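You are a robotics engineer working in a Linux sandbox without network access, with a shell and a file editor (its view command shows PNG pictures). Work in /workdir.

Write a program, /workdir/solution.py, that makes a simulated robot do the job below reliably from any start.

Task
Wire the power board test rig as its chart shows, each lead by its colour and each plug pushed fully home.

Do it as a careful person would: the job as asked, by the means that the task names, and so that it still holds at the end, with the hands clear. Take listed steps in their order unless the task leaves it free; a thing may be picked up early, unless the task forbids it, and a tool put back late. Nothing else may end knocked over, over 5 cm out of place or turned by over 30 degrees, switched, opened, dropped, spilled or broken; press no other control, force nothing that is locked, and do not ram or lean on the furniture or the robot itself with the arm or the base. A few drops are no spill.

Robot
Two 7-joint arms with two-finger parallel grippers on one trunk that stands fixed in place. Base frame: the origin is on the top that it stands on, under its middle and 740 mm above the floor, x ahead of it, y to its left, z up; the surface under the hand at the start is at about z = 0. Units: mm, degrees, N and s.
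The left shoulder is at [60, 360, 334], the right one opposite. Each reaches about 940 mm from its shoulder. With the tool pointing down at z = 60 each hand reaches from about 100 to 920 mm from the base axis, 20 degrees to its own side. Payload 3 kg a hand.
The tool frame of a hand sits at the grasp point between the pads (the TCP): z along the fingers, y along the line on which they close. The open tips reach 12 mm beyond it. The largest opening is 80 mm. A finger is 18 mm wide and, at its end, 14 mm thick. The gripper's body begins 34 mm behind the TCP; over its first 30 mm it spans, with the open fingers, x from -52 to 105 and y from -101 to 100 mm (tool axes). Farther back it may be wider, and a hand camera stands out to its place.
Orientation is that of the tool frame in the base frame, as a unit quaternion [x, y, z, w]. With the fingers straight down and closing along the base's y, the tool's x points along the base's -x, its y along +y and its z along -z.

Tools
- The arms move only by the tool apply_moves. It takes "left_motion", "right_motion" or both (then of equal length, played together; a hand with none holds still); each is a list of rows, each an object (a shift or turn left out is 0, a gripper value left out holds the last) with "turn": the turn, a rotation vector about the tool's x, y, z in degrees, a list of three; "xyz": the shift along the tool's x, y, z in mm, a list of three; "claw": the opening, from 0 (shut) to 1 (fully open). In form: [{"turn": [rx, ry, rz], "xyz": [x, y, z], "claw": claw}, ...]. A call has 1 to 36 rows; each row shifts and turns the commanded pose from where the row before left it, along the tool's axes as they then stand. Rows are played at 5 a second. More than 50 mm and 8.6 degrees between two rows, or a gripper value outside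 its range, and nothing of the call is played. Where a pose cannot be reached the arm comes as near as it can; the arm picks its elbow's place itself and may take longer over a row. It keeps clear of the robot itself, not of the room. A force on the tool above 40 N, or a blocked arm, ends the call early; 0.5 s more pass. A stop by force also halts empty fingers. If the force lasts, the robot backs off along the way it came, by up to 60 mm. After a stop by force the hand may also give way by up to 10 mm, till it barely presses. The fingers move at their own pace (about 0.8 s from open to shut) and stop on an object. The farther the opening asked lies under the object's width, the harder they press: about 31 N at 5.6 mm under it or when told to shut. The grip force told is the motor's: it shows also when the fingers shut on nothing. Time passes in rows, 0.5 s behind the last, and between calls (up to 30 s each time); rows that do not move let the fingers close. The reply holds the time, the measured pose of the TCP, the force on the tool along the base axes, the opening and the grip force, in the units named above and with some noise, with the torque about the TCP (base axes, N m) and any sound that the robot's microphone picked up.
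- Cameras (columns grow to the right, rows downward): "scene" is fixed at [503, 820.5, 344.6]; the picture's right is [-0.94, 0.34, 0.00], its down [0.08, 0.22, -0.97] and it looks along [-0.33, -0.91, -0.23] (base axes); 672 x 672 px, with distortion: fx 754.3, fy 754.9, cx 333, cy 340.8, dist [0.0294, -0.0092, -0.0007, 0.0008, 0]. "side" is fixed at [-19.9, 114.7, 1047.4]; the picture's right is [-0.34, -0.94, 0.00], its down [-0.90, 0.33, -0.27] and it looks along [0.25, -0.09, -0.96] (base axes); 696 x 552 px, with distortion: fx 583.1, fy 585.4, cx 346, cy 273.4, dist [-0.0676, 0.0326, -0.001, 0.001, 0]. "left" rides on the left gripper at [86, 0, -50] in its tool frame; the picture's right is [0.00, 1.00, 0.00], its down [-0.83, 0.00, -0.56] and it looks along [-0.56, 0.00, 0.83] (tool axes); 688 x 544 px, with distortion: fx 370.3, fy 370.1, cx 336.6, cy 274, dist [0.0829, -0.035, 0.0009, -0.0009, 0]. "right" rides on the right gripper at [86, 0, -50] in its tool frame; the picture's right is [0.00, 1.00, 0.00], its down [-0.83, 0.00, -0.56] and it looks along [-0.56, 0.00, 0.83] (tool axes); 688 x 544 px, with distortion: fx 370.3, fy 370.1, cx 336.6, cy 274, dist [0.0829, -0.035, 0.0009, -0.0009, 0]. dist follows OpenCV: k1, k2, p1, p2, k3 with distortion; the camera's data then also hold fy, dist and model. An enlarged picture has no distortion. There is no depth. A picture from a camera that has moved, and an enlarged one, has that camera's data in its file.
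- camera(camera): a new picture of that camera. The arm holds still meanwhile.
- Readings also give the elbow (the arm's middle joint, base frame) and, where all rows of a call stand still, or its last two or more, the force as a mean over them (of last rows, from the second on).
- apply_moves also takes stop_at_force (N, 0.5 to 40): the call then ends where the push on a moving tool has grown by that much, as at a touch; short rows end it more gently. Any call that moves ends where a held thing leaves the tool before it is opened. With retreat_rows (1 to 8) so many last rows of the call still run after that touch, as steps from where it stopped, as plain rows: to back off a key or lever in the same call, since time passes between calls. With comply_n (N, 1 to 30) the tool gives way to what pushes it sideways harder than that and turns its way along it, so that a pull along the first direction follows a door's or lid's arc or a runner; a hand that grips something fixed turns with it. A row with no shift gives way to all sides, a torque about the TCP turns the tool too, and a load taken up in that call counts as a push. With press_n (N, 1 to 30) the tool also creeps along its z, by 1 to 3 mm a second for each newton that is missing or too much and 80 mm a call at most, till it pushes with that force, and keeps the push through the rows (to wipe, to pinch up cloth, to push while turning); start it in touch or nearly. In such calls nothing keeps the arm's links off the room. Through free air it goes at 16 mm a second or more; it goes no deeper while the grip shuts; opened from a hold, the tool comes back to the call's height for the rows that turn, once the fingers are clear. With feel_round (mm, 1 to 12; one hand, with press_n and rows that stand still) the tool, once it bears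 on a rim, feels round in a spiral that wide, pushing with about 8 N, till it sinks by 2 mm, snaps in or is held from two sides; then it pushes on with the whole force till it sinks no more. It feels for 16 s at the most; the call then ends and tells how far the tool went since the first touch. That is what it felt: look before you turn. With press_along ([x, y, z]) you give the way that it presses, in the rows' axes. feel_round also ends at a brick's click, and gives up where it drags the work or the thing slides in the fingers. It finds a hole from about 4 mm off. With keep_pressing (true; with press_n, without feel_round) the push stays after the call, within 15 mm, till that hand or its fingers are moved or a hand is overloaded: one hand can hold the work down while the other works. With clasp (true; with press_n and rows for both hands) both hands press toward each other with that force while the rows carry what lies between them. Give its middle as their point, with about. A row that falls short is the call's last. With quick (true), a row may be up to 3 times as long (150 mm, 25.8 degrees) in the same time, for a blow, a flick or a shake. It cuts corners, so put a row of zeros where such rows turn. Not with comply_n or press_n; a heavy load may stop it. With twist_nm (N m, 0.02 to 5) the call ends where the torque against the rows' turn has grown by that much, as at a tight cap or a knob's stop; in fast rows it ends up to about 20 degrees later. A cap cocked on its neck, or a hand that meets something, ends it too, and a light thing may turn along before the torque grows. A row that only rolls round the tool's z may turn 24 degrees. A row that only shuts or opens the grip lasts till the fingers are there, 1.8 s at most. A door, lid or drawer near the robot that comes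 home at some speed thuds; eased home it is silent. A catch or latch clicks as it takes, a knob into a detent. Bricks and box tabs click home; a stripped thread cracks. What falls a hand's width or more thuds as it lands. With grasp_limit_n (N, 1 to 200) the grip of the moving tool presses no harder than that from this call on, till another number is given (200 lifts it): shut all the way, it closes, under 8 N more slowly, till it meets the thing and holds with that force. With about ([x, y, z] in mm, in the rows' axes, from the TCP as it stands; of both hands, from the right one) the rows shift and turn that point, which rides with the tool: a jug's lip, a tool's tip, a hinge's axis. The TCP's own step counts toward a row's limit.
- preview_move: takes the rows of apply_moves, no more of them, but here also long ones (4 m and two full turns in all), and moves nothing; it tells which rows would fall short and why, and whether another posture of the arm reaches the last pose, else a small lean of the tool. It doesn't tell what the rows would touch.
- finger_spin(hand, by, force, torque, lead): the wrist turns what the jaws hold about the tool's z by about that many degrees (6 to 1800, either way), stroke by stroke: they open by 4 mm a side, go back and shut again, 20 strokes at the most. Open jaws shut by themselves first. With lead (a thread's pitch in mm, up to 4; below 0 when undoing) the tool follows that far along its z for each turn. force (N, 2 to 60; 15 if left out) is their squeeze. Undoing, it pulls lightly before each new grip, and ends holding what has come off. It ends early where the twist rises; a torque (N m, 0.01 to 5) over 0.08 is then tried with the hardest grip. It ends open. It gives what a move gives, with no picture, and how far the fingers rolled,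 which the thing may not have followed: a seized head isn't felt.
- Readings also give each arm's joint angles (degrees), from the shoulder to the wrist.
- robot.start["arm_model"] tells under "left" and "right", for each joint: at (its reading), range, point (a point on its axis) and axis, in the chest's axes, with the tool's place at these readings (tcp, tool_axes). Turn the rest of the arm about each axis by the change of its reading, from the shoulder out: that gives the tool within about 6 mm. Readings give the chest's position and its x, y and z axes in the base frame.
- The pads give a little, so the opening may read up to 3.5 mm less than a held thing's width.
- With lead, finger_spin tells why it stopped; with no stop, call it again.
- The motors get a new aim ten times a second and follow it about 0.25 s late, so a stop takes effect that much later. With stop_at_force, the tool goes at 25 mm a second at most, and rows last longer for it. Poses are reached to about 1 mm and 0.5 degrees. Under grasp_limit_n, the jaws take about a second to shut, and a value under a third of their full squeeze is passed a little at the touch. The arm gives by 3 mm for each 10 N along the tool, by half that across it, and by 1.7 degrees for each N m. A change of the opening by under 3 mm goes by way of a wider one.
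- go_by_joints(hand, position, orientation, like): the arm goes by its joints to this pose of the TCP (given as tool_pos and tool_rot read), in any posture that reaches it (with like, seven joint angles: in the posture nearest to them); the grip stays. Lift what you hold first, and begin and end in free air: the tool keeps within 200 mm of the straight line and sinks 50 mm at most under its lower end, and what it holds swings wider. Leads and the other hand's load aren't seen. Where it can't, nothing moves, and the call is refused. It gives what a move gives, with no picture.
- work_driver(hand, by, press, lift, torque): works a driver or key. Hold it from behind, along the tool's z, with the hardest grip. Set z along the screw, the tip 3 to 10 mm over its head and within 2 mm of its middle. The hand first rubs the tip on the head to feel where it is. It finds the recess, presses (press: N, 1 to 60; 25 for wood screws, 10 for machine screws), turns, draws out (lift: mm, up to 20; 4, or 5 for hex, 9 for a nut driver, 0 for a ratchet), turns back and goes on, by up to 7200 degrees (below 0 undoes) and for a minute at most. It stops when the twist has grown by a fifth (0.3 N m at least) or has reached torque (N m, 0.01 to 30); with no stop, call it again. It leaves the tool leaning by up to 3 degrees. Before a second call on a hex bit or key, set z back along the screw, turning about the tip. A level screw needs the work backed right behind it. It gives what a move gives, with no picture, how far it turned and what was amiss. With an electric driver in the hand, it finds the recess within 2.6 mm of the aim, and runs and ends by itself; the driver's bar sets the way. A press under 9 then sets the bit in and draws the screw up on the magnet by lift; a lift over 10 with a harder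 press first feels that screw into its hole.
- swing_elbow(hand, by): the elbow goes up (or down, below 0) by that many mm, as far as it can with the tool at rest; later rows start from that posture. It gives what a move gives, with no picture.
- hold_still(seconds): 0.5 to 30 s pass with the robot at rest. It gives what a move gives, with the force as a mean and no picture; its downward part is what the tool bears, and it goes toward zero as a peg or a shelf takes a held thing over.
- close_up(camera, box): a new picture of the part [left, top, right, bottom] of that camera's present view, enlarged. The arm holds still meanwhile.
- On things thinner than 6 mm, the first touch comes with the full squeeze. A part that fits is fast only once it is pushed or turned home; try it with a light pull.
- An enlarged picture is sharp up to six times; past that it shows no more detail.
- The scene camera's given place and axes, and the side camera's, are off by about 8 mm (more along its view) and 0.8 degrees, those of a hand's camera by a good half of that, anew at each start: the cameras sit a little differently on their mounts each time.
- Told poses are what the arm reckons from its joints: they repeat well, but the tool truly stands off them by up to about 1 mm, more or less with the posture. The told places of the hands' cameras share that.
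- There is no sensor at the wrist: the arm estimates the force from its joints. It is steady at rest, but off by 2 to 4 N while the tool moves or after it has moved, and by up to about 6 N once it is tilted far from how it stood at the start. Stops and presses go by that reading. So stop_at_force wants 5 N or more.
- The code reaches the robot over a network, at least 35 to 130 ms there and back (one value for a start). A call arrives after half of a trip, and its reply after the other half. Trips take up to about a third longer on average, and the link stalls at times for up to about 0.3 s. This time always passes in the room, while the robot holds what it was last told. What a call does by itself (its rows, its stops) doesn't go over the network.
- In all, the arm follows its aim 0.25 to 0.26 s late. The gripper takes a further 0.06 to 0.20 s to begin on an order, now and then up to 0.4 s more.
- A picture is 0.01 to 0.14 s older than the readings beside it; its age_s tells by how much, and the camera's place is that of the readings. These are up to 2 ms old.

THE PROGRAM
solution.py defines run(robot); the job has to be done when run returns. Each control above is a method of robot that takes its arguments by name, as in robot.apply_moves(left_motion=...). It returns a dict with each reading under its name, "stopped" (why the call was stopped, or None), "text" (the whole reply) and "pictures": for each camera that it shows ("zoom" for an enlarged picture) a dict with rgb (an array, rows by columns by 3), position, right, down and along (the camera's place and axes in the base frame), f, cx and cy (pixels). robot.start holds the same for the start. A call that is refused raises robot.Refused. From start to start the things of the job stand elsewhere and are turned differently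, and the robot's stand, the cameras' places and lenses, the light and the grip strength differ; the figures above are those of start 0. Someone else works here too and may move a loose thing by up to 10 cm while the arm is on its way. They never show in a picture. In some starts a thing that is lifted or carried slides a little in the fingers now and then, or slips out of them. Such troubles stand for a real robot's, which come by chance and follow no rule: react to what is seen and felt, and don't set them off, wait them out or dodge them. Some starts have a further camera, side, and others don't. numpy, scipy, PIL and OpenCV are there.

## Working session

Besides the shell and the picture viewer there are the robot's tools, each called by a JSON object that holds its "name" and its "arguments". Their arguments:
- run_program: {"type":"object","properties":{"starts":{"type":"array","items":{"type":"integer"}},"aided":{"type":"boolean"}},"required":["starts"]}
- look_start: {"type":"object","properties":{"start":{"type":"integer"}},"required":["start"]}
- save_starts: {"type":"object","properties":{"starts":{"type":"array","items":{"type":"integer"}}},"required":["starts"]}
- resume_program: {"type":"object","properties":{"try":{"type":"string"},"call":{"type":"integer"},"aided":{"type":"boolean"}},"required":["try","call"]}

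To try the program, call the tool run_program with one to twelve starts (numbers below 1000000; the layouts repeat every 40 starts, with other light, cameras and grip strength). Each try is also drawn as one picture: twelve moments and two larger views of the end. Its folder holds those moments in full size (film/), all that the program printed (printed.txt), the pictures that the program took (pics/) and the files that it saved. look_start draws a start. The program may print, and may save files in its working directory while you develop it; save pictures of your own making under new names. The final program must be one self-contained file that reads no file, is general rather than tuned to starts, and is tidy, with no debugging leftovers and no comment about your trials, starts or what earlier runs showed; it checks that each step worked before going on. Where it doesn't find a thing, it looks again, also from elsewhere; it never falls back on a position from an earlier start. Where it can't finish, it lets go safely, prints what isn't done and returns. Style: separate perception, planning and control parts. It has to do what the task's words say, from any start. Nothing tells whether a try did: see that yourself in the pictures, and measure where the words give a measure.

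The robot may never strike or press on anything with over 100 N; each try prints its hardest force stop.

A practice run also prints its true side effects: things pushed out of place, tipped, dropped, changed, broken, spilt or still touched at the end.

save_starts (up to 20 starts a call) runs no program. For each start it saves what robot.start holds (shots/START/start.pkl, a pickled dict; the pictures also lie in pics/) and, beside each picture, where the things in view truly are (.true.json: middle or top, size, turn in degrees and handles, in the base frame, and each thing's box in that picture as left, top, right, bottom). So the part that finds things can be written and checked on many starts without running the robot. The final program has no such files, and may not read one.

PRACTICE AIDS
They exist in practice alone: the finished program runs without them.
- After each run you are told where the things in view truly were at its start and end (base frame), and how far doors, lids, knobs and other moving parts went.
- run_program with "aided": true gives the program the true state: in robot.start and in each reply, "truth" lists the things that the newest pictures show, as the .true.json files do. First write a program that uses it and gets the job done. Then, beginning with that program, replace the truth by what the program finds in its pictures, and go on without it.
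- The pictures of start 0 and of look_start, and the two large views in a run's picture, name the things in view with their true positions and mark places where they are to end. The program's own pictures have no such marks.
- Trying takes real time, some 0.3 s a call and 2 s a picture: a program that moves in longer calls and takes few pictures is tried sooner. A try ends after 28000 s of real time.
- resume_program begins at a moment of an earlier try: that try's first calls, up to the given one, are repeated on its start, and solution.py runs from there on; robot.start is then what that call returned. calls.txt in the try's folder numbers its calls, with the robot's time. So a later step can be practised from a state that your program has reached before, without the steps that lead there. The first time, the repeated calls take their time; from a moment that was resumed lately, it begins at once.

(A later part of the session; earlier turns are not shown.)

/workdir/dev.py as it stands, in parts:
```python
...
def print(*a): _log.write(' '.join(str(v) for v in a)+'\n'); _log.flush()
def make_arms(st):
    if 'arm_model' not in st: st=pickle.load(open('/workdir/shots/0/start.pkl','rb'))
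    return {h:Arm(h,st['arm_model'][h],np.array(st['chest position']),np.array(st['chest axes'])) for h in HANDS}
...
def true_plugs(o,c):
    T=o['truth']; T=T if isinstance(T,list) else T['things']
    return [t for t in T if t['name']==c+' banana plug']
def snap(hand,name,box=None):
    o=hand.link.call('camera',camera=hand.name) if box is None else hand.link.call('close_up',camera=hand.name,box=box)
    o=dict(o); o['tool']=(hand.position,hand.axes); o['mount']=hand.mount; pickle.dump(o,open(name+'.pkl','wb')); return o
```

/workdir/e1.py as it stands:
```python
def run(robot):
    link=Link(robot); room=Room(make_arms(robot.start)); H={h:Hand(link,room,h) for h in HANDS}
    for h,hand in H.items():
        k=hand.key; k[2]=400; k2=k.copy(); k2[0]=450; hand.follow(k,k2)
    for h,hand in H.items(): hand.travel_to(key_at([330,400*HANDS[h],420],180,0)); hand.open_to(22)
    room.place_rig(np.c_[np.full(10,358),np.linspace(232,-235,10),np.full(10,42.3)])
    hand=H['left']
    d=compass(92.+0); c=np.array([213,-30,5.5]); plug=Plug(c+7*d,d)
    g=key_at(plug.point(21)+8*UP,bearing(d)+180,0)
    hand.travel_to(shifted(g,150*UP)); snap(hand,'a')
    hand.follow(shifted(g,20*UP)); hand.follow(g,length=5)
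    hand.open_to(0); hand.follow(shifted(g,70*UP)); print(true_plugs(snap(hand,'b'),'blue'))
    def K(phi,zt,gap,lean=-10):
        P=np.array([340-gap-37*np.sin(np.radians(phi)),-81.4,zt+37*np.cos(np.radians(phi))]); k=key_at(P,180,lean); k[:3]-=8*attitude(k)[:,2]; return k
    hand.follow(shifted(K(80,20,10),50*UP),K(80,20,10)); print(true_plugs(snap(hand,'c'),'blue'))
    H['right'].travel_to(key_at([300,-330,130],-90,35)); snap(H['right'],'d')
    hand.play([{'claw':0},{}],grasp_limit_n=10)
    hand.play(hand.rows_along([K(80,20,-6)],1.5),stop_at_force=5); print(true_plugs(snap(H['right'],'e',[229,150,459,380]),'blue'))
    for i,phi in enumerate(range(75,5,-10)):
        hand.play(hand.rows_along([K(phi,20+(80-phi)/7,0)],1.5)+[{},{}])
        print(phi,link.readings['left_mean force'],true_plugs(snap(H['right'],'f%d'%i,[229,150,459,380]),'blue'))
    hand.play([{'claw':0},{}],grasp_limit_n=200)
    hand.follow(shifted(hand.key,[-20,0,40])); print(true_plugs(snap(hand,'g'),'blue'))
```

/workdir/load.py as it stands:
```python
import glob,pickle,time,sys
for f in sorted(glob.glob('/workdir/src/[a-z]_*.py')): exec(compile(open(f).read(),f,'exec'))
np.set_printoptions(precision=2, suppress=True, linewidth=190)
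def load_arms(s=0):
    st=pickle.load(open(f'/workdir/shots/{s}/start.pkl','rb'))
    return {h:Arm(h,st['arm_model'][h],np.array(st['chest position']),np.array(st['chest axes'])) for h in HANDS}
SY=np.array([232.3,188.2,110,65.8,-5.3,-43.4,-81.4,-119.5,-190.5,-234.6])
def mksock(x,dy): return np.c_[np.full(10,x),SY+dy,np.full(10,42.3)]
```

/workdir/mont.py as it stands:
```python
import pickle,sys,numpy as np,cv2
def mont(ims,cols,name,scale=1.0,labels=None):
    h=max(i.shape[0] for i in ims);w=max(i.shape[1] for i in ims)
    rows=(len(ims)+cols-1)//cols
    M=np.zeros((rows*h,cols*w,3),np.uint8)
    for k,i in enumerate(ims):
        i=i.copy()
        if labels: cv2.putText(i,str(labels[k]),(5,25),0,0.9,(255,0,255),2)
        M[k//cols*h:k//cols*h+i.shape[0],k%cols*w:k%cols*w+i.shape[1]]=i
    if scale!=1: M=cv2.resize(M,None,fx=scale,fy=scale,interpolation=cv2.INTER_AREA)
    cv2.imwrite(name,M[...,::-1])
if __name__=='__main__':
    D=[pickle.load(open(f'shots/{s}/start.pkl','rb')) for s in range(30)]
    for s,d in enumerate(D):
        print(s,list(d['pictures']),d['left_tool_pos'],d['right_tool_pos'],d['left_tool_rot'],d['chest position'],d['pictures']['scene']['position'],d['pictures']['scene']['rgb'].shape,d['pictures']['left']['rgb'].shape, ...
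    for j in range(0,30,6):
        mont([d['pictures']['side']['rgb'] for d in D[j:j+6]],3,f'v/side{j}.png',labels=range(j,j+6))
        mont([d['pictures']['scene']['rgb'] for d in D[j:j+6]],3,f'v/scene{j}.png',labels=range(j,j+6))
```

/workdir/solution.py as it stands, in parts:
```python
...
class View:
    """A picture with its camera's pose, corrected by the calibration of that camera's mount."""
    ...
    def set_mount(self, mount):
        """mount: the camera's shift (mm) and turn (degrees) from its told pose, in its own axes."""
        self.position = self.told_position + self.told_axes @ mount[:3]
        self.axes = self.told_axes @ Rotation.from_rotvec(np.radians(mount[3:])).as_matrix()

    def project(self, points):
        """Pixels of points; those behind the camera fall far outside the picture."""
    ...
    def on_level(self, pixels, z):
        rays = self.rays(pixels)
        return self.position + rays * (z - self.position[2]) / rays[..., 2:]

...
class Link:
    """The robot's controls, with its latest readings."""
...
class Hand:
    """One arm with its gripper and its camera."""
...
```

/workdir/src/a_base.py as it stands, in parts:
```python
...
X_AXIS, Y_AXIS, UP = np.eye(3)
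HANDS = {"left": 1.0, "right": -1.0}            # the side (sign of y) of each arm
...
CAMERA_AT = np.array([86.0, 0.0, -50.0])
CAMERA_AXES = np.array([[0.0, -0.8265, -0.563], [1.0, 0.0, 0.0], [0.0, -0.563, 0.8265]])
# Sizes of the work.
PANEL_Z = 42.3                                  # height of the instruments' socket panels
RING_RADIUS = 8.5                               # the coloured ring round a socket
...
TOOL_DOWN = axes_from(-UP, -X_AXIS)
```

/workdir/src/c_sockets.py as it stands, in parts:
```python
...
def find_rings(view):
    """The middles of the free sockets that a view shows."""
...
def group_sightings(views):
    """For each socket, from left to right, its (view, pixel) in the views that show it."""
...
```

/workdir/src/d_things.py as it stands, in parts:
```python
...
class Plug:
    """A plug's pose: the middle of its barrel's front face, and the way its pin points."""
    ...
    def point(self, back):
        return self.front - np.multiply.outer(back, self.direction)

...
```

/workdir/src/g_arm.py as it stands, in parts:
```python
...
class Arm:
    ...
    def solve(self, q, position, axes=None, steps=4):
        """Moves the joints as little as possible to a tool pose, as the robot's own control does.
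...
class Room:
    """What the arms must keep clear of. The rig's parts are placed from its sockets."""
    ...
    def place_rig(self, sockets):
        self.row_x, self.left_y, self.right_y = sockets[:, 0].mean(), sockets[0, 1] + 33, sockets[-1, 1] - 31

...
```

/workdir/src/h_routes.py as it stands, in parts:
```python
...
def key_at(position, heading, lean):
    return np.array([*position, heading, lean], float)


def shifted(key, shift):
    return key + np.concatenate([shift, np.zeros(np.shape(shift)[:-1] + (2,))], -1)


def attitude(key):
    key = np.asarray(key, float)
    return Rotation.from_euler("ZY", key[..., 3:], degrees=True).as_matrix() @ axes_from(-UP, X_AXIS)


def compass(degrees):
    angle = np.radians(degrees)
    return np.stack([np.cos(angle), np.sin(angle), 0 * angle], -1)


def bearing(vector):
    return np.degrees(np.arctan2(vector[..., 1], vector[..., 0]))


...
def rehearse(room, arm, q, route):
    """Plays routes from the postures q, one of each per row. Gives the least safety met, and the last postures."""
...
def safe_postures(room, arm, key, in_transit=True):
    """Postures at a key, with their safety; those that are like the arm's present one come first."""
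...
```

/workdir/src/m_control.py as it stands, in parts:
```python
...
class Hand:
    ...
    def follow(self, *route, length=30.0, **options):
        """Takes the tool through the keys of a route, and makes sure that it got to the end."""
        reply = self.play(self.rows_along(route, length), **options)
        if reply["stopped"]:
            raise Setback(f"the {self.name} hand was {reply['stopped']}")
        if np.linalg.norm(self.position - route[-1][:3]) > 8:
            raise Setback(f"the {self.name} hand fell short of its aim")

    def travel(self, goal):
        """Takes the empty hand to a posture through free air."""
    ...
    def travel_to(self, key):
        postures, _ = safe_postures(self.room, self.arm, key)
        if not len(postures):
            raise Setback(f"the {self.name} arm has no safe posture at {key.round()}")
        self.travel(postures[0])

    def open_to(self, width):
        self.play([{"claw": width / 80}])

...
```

{"name": "run_program", "arguments": {"starts": [0], "aided": true}}

```text
start 0: the program crashed; ended at 26 s after 16 calls; force stops 0; side effects: blue test lead a is still touched; picture: runs/011_start0/film.png
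truly, at the start (base frame, mm): red test lead middle [198.0, 75.0, 4.0]; red banana plug middle [209.0, 224.0, 6.0], turned 2.0 degrees; red banana plug middle [173.0, -74.0, 6.0], turned -10.0 degrees; yellow test lead middle [198.0, 51.0, 2.0]; yellow banana plug middle [152.0, 195.0, 6.0], turned 13.0 degrees; yellow banana plug middle [232.0, -97.0, 6.0], turned 2.0 degrees; black test lead middle [277.0, 34.0, 3.0]; black banana plug middle [304.0, 239.0, 6.0], turned -11.0 degrees; black banana plug middle [243.0, -170.0, 9.0], turned 170.0 degrees; blue test lead middle [222.0, -181.0, 2.0]; blue banana plug middle [213.0, -30.0, 6.0], turned 1.0 degrees; blue banana plug middle [226.0, -333.0, 6.0], turned -4.0 degrees; green test lead middle [254.0, -99.0, 2.0]; green banana plug middle [269.0, 52.0, 6.0], turned -13.0 degrees; green banana plug middle [240.0, -250.0, 6.0], turned -13.0 degrees; wiring chart middle [596.0, 57.0, 133.0], turned -90.0 degrees
truly, at the end (base frame, mm): red test lead middle [199.0, 75.0, 4.0]; red banana plug middle [209.0, 224.0, 6.0], turned 2.0 degrees; red banana plug middle [173.0, -75.0, 6.0], turned -12.0 degrees; yellow test lead middle [198.0, 50.0, 2.0]; yellow banana plug middle [152.0, 195.0, 6.0], turned 13.0 degrees; yellow banana plug middle [229.0, -98.0, 6.0], turned 7.0 degrees; black test lead middle [277.0, 34.0, 3.0]; black banana plug middle [304.0, 239.0, 6.0], turned -11.0 degrees; black banana plug middle [243.0, -170.0, 9.0], turned 170.0 degrees; blue test lead middle [214.0, -181.0, 36.0]; blue banana plug middle [272.0, -58.0, 72.0], turned -144.0 degrees; blue banana plug middle [226.0, -324.0, 6.0], turned -169.0 degrees; green test lead middle [254.0, -99.0, 2.0]; green banana plug middle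 [269.0, 52.0, 6.0], turned -13.0 degrees; green banana plug middle [240.0, -250.0, 6.0], turned -13.0 degrees; wiring chart middle [596.0, 57.0, 133.0], turned -90.0 degrees
Traceback (most recent call last):
  File "solution.py", line 763, in run
    hand.follow(shifted(K(80,20,10),50*UP),K(80,20,10)); print(true_plugs(snap(hand,'c'),'blue'))
    ~~~~~~~~~~~^^^^^^^^^^^^^^^^^^^^^^^^^^^^^^^^^^^^^^^^
  File "solution.py", line 693, in follow
    raise Setback(f"the {self.name} hand fell short of its aim")
<run_path>.Setback: the left hand fell short of its aim
```

```bash
cd /workdir && tail -9 runs/011_start0/log.txt | cut -c1-260
```

```text
  #9 go_by_joints left 0  [213.7, -44.2, 163.1] q [  69   -2    1  150    0   32 -199] ('dq', array([-1.9,  0.1,  2. , -0.1, -0.3,  0.1,  0.1])) F [-0.1, 0.0, 0.9] w 21.8   t 17.8 dt 2.1
  #10 camera left dt 1.8
  #11 apply_moves left 5  [213.0, -44.1, 33.6] q [  65   21    3  148   -5   11 -195]  F [-0.4, 0.3, 1.6] w 21.8   t 19.6 dt 1.8
  #12 apply_moves left 5  [213.6, -44.1, 15.2] q [  63   24    4  147  -10    9 -192]  F [-1.2, -0.2, 4.7] w 21.8   t 21.2 dt 3.4
  #13 apply_moves left 1  [213.7, -44.5, 15.6] q [  63   24    4  147  -10    9 -191]  F [-0.6, -0.4, 5.8] w 10.4   t 22.3 dt 4.2
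  #14 apply_moves left 3  [213.2, -43.2, 81.9] q [  58   12   10  150   -6   18 -194]  F [-1.1, 0.3, 0.2] w 10.3   t 23.6 dt 3.4
  #15 camera left dt 1.8
[{'name': 'blue banana plug', 'centre': [213.0, -29.0, 73.0], 'size': [11.0, 11.0, 46.0], 'yaw': -173.0, 'tilt': 90, 'foot_top_z': [67.0, 78.0]}, {'name': 'blue banana plug', 'centre': [226.0, -321.0, 6.0], 'size': [11.0, 11.0, 46.0], 'yaw': -5.0, 'tilt': 90, 
  #16 apply_moves left 15  [261.3, -66.6, 83.2] q [ -22   80   80  136  -87   71 -209]  F [-0.8, -0.9, 1.0] w 10.3   t 26.3 dt 6.4
```

```bash
cd /workdir && python3 - <<'EOF'
s=open('e1.py').read()
old=s[s.index("    hand=H['left']"):s.index("    H['right'].travel_to(key_at([300")]
new='''    d=compass(92.+0); c=np.array([213,-30,5.5]); plug=Plug(c+7*d,d)
    g=key_at(plug.point(21)+8*UP,bearing(d)+180,0)
    def K(phi,zt,gap,lean=-10):
        P=np.array([340-gap-37*np.sin(np.radians(phi)),-81.4,zt+37*np.cos(np.radians(phi))]); k=key_at(P,180,lean); k[:3]-=8*attitude(k)[:,2]; return k
    hand=H['left']
    q,_=safe_postures(room,hand.arm,shifted(g,150*UP))
    s,_=rehearse(room,hand.arm,q,[shifted(g,150*UP),g,shifted(g,70*UP),shifted(K(80,20,10),50*UP),K(80,20,10),K(15,30,0)]); print(np.c_[q,s])
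    hand.travel(q[s.argmax()]); snap(hand,'a')
    hand.follow(shifted(g,20*UP)); hand.follow(g,length=5)
    hand.open_to(0); hand.follow(shifted(g,70*UP)); print(true_plugs(snap(hand,'b'),'blue'))
    hand.follow(shifted(g,70*UP),shifted(K(80,20,10),50*UP),K(80,20,10)); print(true_plugs(snap(hand,'c'),'blue'))
'''
open('e1.py','w').write(s.replace(old,new))
EOF
cat > t.py <<'EOF'
exec(open('load.py').read())
A=load_arms(); room=Room(A)
for h,s in HANDS.items():
    room.resting[h]=A[h].solve(A[h].reference,np.array([330,400*s,420]),TOOL_DOWN,30)[0][0]
room.place_rig(mksock(358,0))
d=compass(92.+0); c=np.array([213,-30,5.5]); plug=Plug(c+7*d,d)
g=key_at(plug.point(21)+8*UP,bearing(d)+180,0)
def K(phi,zt,gap,lean=-10):
    P=np.array([340-gap-37*np.sin(np.radians(phi)),-81.4,zt+37*np.cos(np.radians(phi))]); k=key_at(P,180,lean); k[:3]-=8*attitude(k)[:,2]; return k
for h in A:
    q,_=safe_postures(room,A[h],shifted(g,150*UP))
    s,_=rehearse(room,A[h],q,[shifted(g,150*UP),g,shifted(g,70*UP),shifted(K(80,20,10),50*UP),K(80,20,10),K(15,30,0)]); print(h,g,'\n',np.c_[q,s])
print(safe_postures(room,A['right'],key_at([300,-330,130],-90,35)))
print(safe_postures(room,A['left'],key_at([300,200,130],90,35)))
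EOF
python3 t.py
```

```text
left [213.49 -43.99  13.5  272.     0.  ] 
 [[  70.54   -2.02   -1.37  150.12   -0.09   31.91 -198.77    0.  ]
 [  88.24   -2.14  -19.24  150.12   -1.33   31.92 -197.87   -8.58]
 [  97.49   -2.3   -28.6   150.11   -2.08   31.93 -197.33  -12.51]
 [  50.56   -2.13   18.8   150.12    1.31   31.92 -199.77  -42.31]
 [ -30.85   12.24   97.21  149.35  -21.97   34.19 -183.04   -8.28]
 [ -33.16    9.79  100.01  149.62  -17.72   33.37 -186.08  -21.22]
 [ -26.9    22.74   91.94  147.94  -37.65   39.23 -171.94  -39.21]
 [ -25.94   29.94   90.76  146.94  -46.21   43.73 -166.07  -22.43]
 [ 114.19   -2.87  -45.54  150.1    -3.87   31.98 -196.04  -13.62]
 [ -25.55   34.76   90.45  146.31  -51.13   47.07 -162.82  -13.06]
 [ -25.12   42.03   90.43  145.46  -57.58   52.49 -158.77   -1.52]
 [  41.22   -2.29   28.24  150.11    2.06   31.93 -200.31  -18.09]
 [ -47.18    4.6   115.28  150.02   -7.81   32.19 -193.2   -46.68]
 [ -24.27   59.57   91.58  143.93  -69.78   66.71 -152.13  -37.26]
 [ 122.94   -3.44  -54.48  150.08   -5.28   32.04 -195.02  -30.46]
 [  22.54   -2.95   47.2   150.09    4.1    31.99 -201.78  -14.75]
 [   2.73   -5.11   67.66  149.99    8.88   32.27 -205.23   -1.08]]
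right [213.49 -43.99  13.5  272.     0.  ] 
 [[ 30.41 -18.05  38.38 163.96  21.2   32.16 -42.78  -0.21]
 [ 65.27 -14.87  -1.35 164.64  -0.68  30.24 -27.44   0.64]
 [ 34.85 -17.16  33.27 164.14  18.    31.61 -40.53   0.64]
 [ 73.17 -15.07 -10.29 164.6   -5.26  30.35 -24.23   0.64]
 [ 60.12 -14.91   4.49 164.63   2.3   30.26 -29.52   0.64]
 [ 40.12 -16.34  27.23 164.32  14.44  31.11 -38.03   0.64]
 [ 56.85 -14.99   8.19 164.61   4.2   30.31 -30.85   0.64]
 [ 19.72 -21.31  50.8  163.28  29.99  34.29 -48.97  -6.38]
 [ 19.62 -21.35  50.91 163.27  30.08  34.32 -49.03  -6.53]
 [ 42.66 -16.03  24.33 164.39  12.8   30.92 -36.88   0.64]
 [ 51.96 -15.22  13.75 164.56   7.08  30.44 -32.87   0.64]
 [ 46.62 -15.62  19.82 164.48  10.32  30.67 -35.14   0.64]
 [ 15.15 -23.43  56.15 162.86  34.41  35.75 -52.09 -28.13]
 [ 79.72 -15.47 -17.73 164.51  -9.18  30.58 -21.49   0.64]
 [ 82.53 -15.71 -20.93 164.46 -10.91  30.73 -20.28   0.64]
 [ 83.28 -15.79 -21.79 164.44 -11.38  30.77 -19.95   0.64]
 [ 10.1  -26.62  62.07 162.27  39.98  38.04 -56.   -39.42]
 [  9.25 -27.29  63.07 162.15  41.01  38.53 -56.72 -26.09]
 [ -1.98 -42.8   75.91 159.9   58.27  50.79 -68.49  -0.69]
 [  6.9  -29.35  65.82 161.79  44.    40.07 -58.81 -13.93]
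 [ 95.5  -17.58 -35.78 164.06 -19.53  31.86 -14.23   0.31]
 [  0.52 -37.7   73.17 160.54  53.66  46.61 -65.45   0.64]
 [ 92.12 -16.96 -31.89 164.19 -17.15  31.48 -15.89   0.64]
 [100.35 -18.68 -41.38 163.83 -23.16  32.56 -11.67  -1.02]
 [111.89 -22.85 -54.83 162.98 -33.27  35.35  -4.55 -20.21]
 [113.98 -23.97 -57.28 162.77 -35.41  36.13  -3.04 -34.47]
 [-63.91  25.24 120.24 162.52 -37.71  37.05  -1.43 -45.76]
 [ -5.65 -53.91  79.6  158.79  66.29  60.24 -73.45  -0.01]]
(array([], shape=(0, 7), dtype=float64), array([], dtype=float64))
(array([[ -60.51,   21.29,   52.75,  160.17, -123.92,  -21.52,   26.08],
       [ -61.91,   22.3 ,   54.48,  159.59, -126.55,  -20.77,   28.92],
       [ -66.6 ,   27.32,   62.3 ,  156.3 , -142.55,  -17.91,   47.23],
       [ -67.56,   28.89,   64.82,  155.26, -148.62,  -17.3 ,   54.51],
       [ 117.04,  -23.14, -124.12,  159.08, -128.9 ,  -20.18,   31.51],
       [ -47.84,   15.92,   39.55,  162.73, -112.35,  -26.59,   14.52],
       [ -74.2 ,   49.05,   95.19,  159.16,  128.6 ,  -20.22, -204.44]]), array([1.  , 1.  , 1.  , 1.  , 1.  , 0.64, 0.46]))
```

```bash
cd /workdir && sed -i "s/hand=H\['left'\]/hand=H['right']/; s/H\['right'\].travel_to(key_at(\[300,-330,130\],-90,35))/H['left'].travel_to(key_at([300,200,130],90,35))/; s/snap(H\['right'\]/snap(H['left']/g; s/; print(np.c_\[q,s\])//; s/\[229,150,459,380\]/[250,190,430,370]/g" e1.py && cat src/[a-z]_*.py dev.py e1.py > solution.py
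```

```text
(no output)
```

{"name": "run_program", "arguments": {"starts": [0], "aided": true}}

```text
start 0: the program ran to its end; ended at 55 s after 41 calls; force stops 0; side effects: blue test lead a is still touched; picture: runs/012_start0/film.png
truly, at the start (base frame, mm): red test lead middle [198.0, 75.0, 4.0]; red banana plug middle [209.0, 224.0, 6.0], turned 2.0 degrees; red banana plug middle [173.0, -74.0, 6.0], turned -10.0 degrees; yellow test lead middle [198.0, 51.0, 2.0]; yellow banana plug middle [152.0, 195.0, 6.0], turned 13.0 degrees; yellow banana plug middle [232.0, -97.0, 6.0], turned 2.0 degrees; black test lead middle [277.0, 34.0, 3.0]; black banana plug middle [304.0, 239.0, 6.0], turned -11.0 degrees; black banana plug middle [243.0, -170.0, 9.0], turned 170.0 degrees; blue test lead middle [222.0, -181.0, 2.0]; blue banana plug middle [213.0, -30.0, 6.0], turned 1.0 degrees; blue banana plug middle [226.0, -333.0, 6.0], turned -4.0 degrees; green test lead middle [254.0, -99.0, 2.0]; green banana plug middle [269.0, 52.0, 6.0], turned -13.0 degrees; green banana plug middle [240.0, -250.0, 6.0], turned -13.0 degrees; wiring chart middle [596.0, 57.0, 133.0], turned -90.0 degrees
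truly, at the end (base frame, mm): red test lead middle [217.0, 67.0, 6.0]; red banana plug middle [213.0, 215.0, 6.0], turned 6.0 degrees; red banana plug middle [173.0, -76.0, 6.0], turned -24.0 degrees; yellow test lead middle [288.0, -23.0, 8.0]; yellow banana plug middle [211.0, 99.0, 6.0], turned -142.0 degrees; yellow banana plug middle [257.0, -101.0, 13.0], turned -96.0 degrees; black test lead middle [277.0, 34.0, 3.0]; black banana plug middle [304.0, 239.0, 6.0], turned -11.0 degrees; black banana plug middle [242.0, -169.0, 9.0], turned 168.0 degrees; blue test lead middle [267.0, -165.0, 88.0]; blue banana plug middle [313.0, -82.0, 92.0], turned 180.0 degrees; blue banana plug middle [234.0, -286.0, 9.0], turned -33.0 degrees; green test lead middle [254.0, -99.0, 2.0]; green banana plug middle [269.0, 52.0, 6.0], turned -13.0 degrees; green banana plug middle [240.0, -250.0, 6.0], turned -17.0 degrees; brass thumb nut middle [192.0, 365.0, 6.0], turned -90.0 degrees
```

```bash
cd /workdir && python3 - <<'EOF'
import re
for l in open('runs/012_start0/log.txt').read().split('\n')[8:]:
    if 'close_up' in l or 'camera' in l: continue
    l=re.sub(r"'name': '\w+ banana plug', |'size': \[[^]]*\], |q \[[^]]*\] ","",l); print(l[:170])
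EOF
rm -f v/a.png; python3 - <<'EOF'
import pickle
from mont import mont
n=['d','e','f0','f2','f4','f6','c','g']
ims=[list(pickle.load(open(f'runs/012_start0/{k}.pkl','rb'))['pictures'].values())[0]['rgb'] for k in n]
import cv2
ims=[cv2.resize(i,(520,520*i.shape[0]//i.shape[1])) for i in ims]
mont(ims,4,'v/a.png',labels=n,scale=0.8)
EOF
```

```text
  #10 apply_moves right 5  [213.8, -44.3, 33.3]  F [-0.6, 0.4, 1.5] w 22.0   t 16.2 dt 2.0
  #11 apply_moves right 4  [213.0, -44.0, 14.7]  F [-0.8, 0.1, 9.5] w 22.0   t 17.6 dt 2.5
  #12 apply_moves right 1  [214.3, -43.8, 15.2]  F [2.5, -1.4, 8.3] w 10.7   t 18.9 dt 4.4
  #13 apply_moves right 3  [212.3, -44.8, 81.3]  F [-0.1, -0.2, 0.4] w 10.7   t 20.1 dt 4.5
[{'centre': [212.0, -31.0, 72.0], 'yaw': 7.0, 'tilt': 90, 'foot_top_z': [66.0, 78.0]}, {'centre': [226.0, -323.0, 6.0], 'yaw': -7.0, 'tilt': 90, 'foot_top_z': [0.0, 11.0]
  #15 apply_moves right 16  [294.7, -81.2, 34.4]  F [0.0, 1.1, 1.0] w 10.5   t 24.1 dt 11.7
[{'centre': [307.0, -81.0, 23.0], 'yaw': -170.0, 'tilt': 80, 'foot_top_z': [14.0, 33.0]}, {'centre': [224.0, -308.0, 6.0], 'yaw': 9.0, 'tilt': 90, 'foot_top_z': [0.0, 11.
  #17 go_by_joints left 0  [466.6, 404.0, 335.9] ('dq', array([ 0.2,  0. , -0.4, -0.2, -0. ,  0.4, -0.1])) F [-2.5, 0.1, 1.5] w 21.8   t 26.2 dt 6.4
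  #18 go_by_joints left 0  [514.4, 400.9, 250.2] ('dq', array([ 1.3, -0. , -0.7,  0. ,  2.3,  0.2, -1.7])) F [-1.5, 1.7, 0.8] w 21.8   t 28.2 dt 4.4
  #19 go_by_joints left 0  [453.6, 263.1, 150.2] ('dq', array([ 10.8,  -0.5, -10.8,  -0.3,  -1.3,  -0.3,   1.7])) F [-0.9, 2.6, 1.4] w 21.8   t 30.5 dt 7.3
  #20 go_by_joints left 0  [300.0, 200.0, 129.5] ('dq', array([ 2. , -1.3, -2.5,  0.9,  3.8, -1. , -4.3])) F [-0.7, 0.8, 0.4] w 21.8   t 32.7 dt 7.3
  #22 apply_moves right 2  [294.6, -81.3, 34.6]  F [-0.7, 1.2, 1.1] w 11.1   t 33.9 dt 2.5
  #23 apply_moves right 11 {'stop_at_force': 5} [303.0, -81.2, 33.3]  F [-1.2, 1.0, 1.0] w 11.1  stopped in row 8 (right hand): the force on the tool changed by as much a
[{'centre': [315.0, -81.0, 22.0], 'yaw': -171.0, 'tilt': 80, 'foot_top_z': [12.0, 32.0]}, {'centre': [224.0, -308.0, 6.0], 'yaw': 7.0, 'tilt': 90, 'foot_top_z': [0.0, 11.
  #25 apply_moves right 6  [303.7, -81.1, 38.3]  F [-5.1, -0.2, 0.4] w 11.1   t 38.1 dt 5.5
75 [-1.24, 0.84, 0.36] [{'centre': [315.0, -81.0, 26.0], 'yaw': 177.0, 'tilt': 77, 'foot_top_z': [16.0, 37.0]}, {'centre': [224.0, -308.0, 6.0], 'yaw': 61.0, 'tilt': 90, 
  #27 apply_moves right 8  [310.0, -80.8, 46.0]  F [-0.5, 2.2, 1.1] w 12.3   t 40.5 dt 10.9
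65 [-1.39, 0.78, 0.4] [{'centre': [319.0, -80.0, 32.0], 'yaw': 179.0, 'tilt': 52, 'foot_top_z': [13.0, 51.0]}, {'centre': [224.0, -308.0, 6.0], 'yaw': -2.0, 'tilt': 90, '
  #29 apply_moves right 7  [310.7, -82.0, 52.9]  F [-1.1, 0.5, 0.5] w 11.1   t 42.7 dt 7.5
55 [-1.29, 0.77, 0.31] [{'centre': [321.0, -82.0, 36.0], 'yaw': -180.0, 'tilt': 44, 'foot_top_z': [16.0, 57.0]}, {'centre': [224.0, -307.0, 6.0], 'yaw': -7.0, 'tilt': 90,
  #31 apply_moves right 8  [315.3, -81.0, 58.4]  F [-2.0, 0.1, 1.3] w 11.1   t 45.1 dt 5.7
45 [-1.29, 0.78, 0.37] [{'centre': [324.0, -81.0, 40.0], 'yaw': -180.0, 'tilt': 35, 'foot_top_z': [18.0, 63.0]}, {'centre': [224.0, -305.0, 6.0], 'yaw': -89.0, 'tilt': 88
  #33 apply_moves right 8  [320.4, -81.7, 65.1]  F [-2.4, -0.3, 0.1] w 11.2   t 47.5 dt 5.5
35 [-1.37, 0.78, 0.33] [{'centre': [327.0, -82.0, 46.0], 'yaw': 179.0, 'tilt': 26, 'foot_top_z': [22.0, 69.0]}, {'centre': [225.0, -304.0, 6.0], 'yaw': -93.0, 'tilt': 83,
  #35 apply_moves right 7  [325.2, -81.6, 69.1]  F [-2.0, -0.2, 0.7] w 11.2   t 49.7 dt 5.3
25 [-1.5, 0.83, 0.25] [{'centre': [330.0, -82.0, 49.0], 'yaw': -180.0, 'tilt': 18, 'foot_top_z': [25.0, 73.0]}, {'centre': [230.0, -302.0, 7.0], 'yaw': -23.0, 'tilt': 82,
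  #37 apply_moves right 8  [332.7, -80.9, 72.7]  F [-1.8, 0.9, 0.6] w 11.2   t 52.2 dt 5.0
15 [-1.44, 0.86, 0.56] [{'centre': [334.0, -81.0, 52.0], 'yaw': -180.0, 'tilt': 6, 'foot_top_z': [28.0, 76.0]}, {'centre': [231.0, -298.0, 7.0], 'yaw': -30.0, 'tilt': 78,
  #39 apply_moves right 2  [332.6, -80.8, 72.7]  F [-0.4, 0.9, 0.8] w 10.7   t 53.4 dt 1.3
  #40 apply_moves right 2  [311.9, -81.4, 113.3]  F [-0.6, 0.0, 1.1] w 10.7   t 54.4 dt 2.2
[{'centre': [313.0, -82.0, 92.0], 'yaw': 180.0, 'tilt': 7, 'foot_top_z': [69.0, 116.0]}, {'centre': [234.0, -286.0, 9.0], 'yaw': -33.0, 'tilt': 71, 'foot_top_z': [-6.0, 2
```

View /workdir/v/a.png

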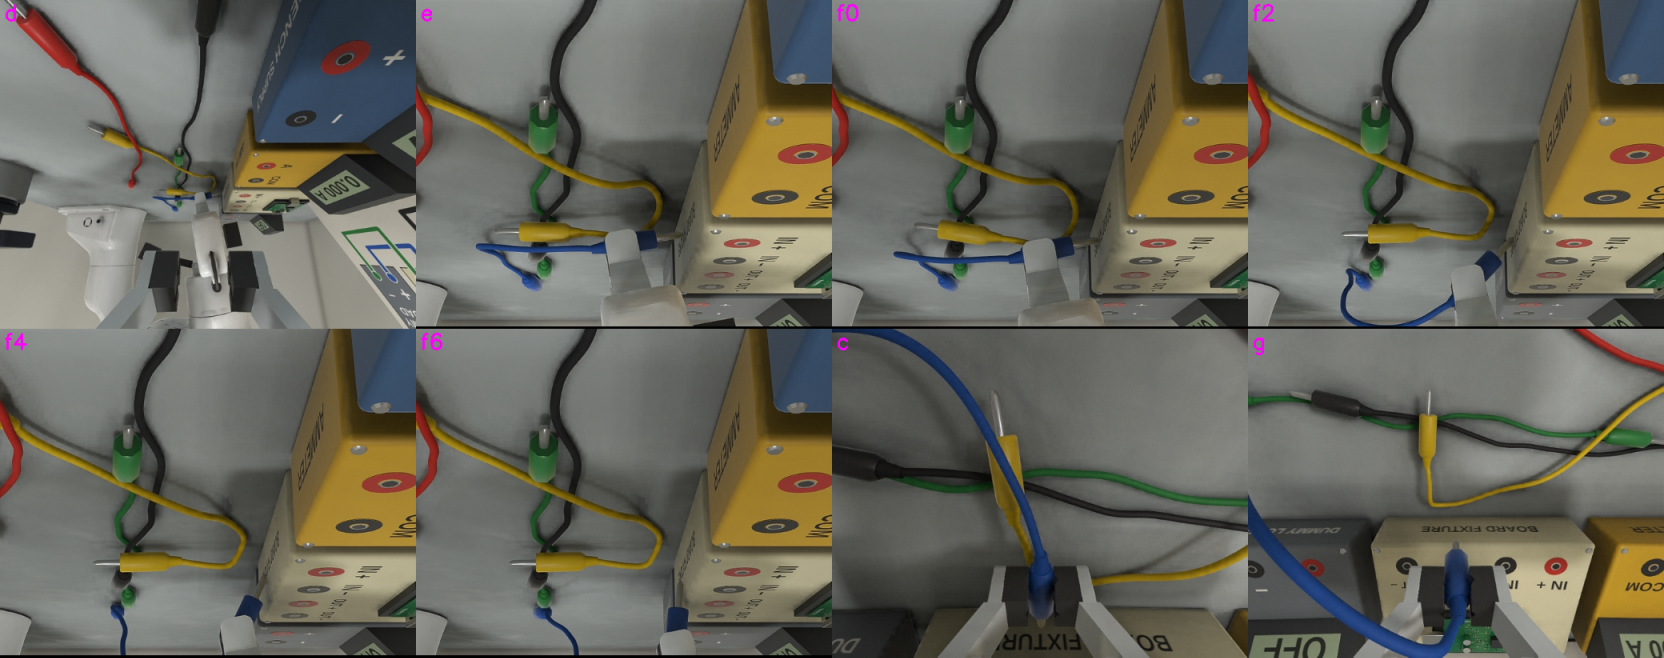

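```bash
cd /workdir && for d in runs/005_start*; do ls -l --time-style=full-iso $d/left0.pkl $d/rightf.pkl $d/calls.txt | awk '{print $7,$9}'; done; tail -1 runs/005_start0/calls.txt
```

```text
00:00:00.000000000 runs/005_start0/calls.txt
18:18:33.463239074 runs/005_start0/left0.pkl
18:19:21.778618312 runs/005_start0/rightf.pkl
00:00:00.000000000 runs/005_start15/calls.txt
18:18:32.920520796 runs/005_start15/left0.pkl
18:19:24.163925518 runs/005_start15/rightf.pkl
00:00:00.000000000 runs/005_start2/calls.txt
18:18:32.533467969 runs/005_start2/left0.pkl
18:19:19.440515460 runs/005_start2/rightf.pkl
49 56.5 s apply_moves
```

```bash
cd /workdir && cat >> src/c_sockets.py <<'EOF'


def calibrate(views):
    """The camera's mount and the sockets' places that best explain the views, or None if a socket is missing."""
    sightings = group_sightings(views)
    if len(sightings) != SOCKET_COUNT:
        return None

    def misfit(unknowns):
        mount, sockets = unknowns[:6], unknowns[6:].reshape(-1, 3)
        for view in views:
            view.set_mount(mount)
        errors = [view.project(socket) - pixel for socket, seen in zip(sockets, sightings) for view, pixel in seen]
        return np.concatenate([*errors, (sockets[:, 2] - PANEL_Z) * 0.3, mount * 0.02])

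    guess = [np.mean([view.on_level(pixel, PANEL_Z) for view, pixel in seen], 0) for seen in sightings]
    fit = least_squares(misfit, np.concatenate([np.zeros(6), *guess]), loss="soft_l1", f_scale=0.4)
    if np.median(np.abs(misfit(fit.x))) > 0.6:
        return None
    return fit.x[:6], fit.x[6:].reshape(-1, 3)
EOF
sed -i 's/^PANEL_Z = /SOCKET_COUNT = 10\nPANEL_Z = /' src/a_base.py
cat >> src/h_routes.py <<'EOF'


def viewpoint(target, heading, lean, distance):
    """The key from which the hand's camera looks at a target."""
    axes = attitude(key_at(target, heading, lean))
    return key_at(target - axes @ (CAMERA_AT + distance * CAMERA_AXES[:, 2]), heading, lean)
EOF
cat > e1.py <<'EOF'
def run(robot):
    link=Link(robot); room=Room(make_arms(robot.start)); H={h:Hand(link,room,h) for h in HANDS}
    for h,hand in H.items():
        k=hand.key; k[2]=400; k2=k.copy(); k2[0]=450; hand.follow(k,k2,length=48)
    for h,hand in H.items(): hand.travel_to(key_at([330,400*HANDS[h],420],180,0)); hand.open_to(20)
    centre=np.array([350,0,PANEL_Z])
    for h,hand in H.items():
        views=[]
        for i,(heading,lean,d) in enumerate([(180,-15,470),(180,5,480),(130,-20,380),(180,-45,360),(230,-20,380)]):
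            hand.travel_to(viewpoint(centre,heading,lean,d)); o=snap(hand,f'{h}{i}'); views.append(View(o['pictures'][h]))
            if i==0:
                r=find_rings(views[0]); centre=(r.max(0)+r.min(0))/2; print(len(r),centre)
        t=_time.time(); c=calibrate(views); print('CAL',h,c and (c[0],c[1].T),_time.time()-t)
        hand.mount,S=c; room.place_rig(S); pickle.dump(c,open(f'cal_{h}.pkl','wb'))
        for i,dy in enumerate((160,-160)):
            hand.travel_to(viewpoint(np.array([room.front_x-135,centre[1]+dy,0]),180,-40,345)); snap(hand,f'{h}s{i}')
        hand.travel_to(key_at([330,400*HANDS[h],420],180,0))
EOF
cat src/[a-z]_*.py dev.py e1.py > solution.py
```

```text
(no output)
```

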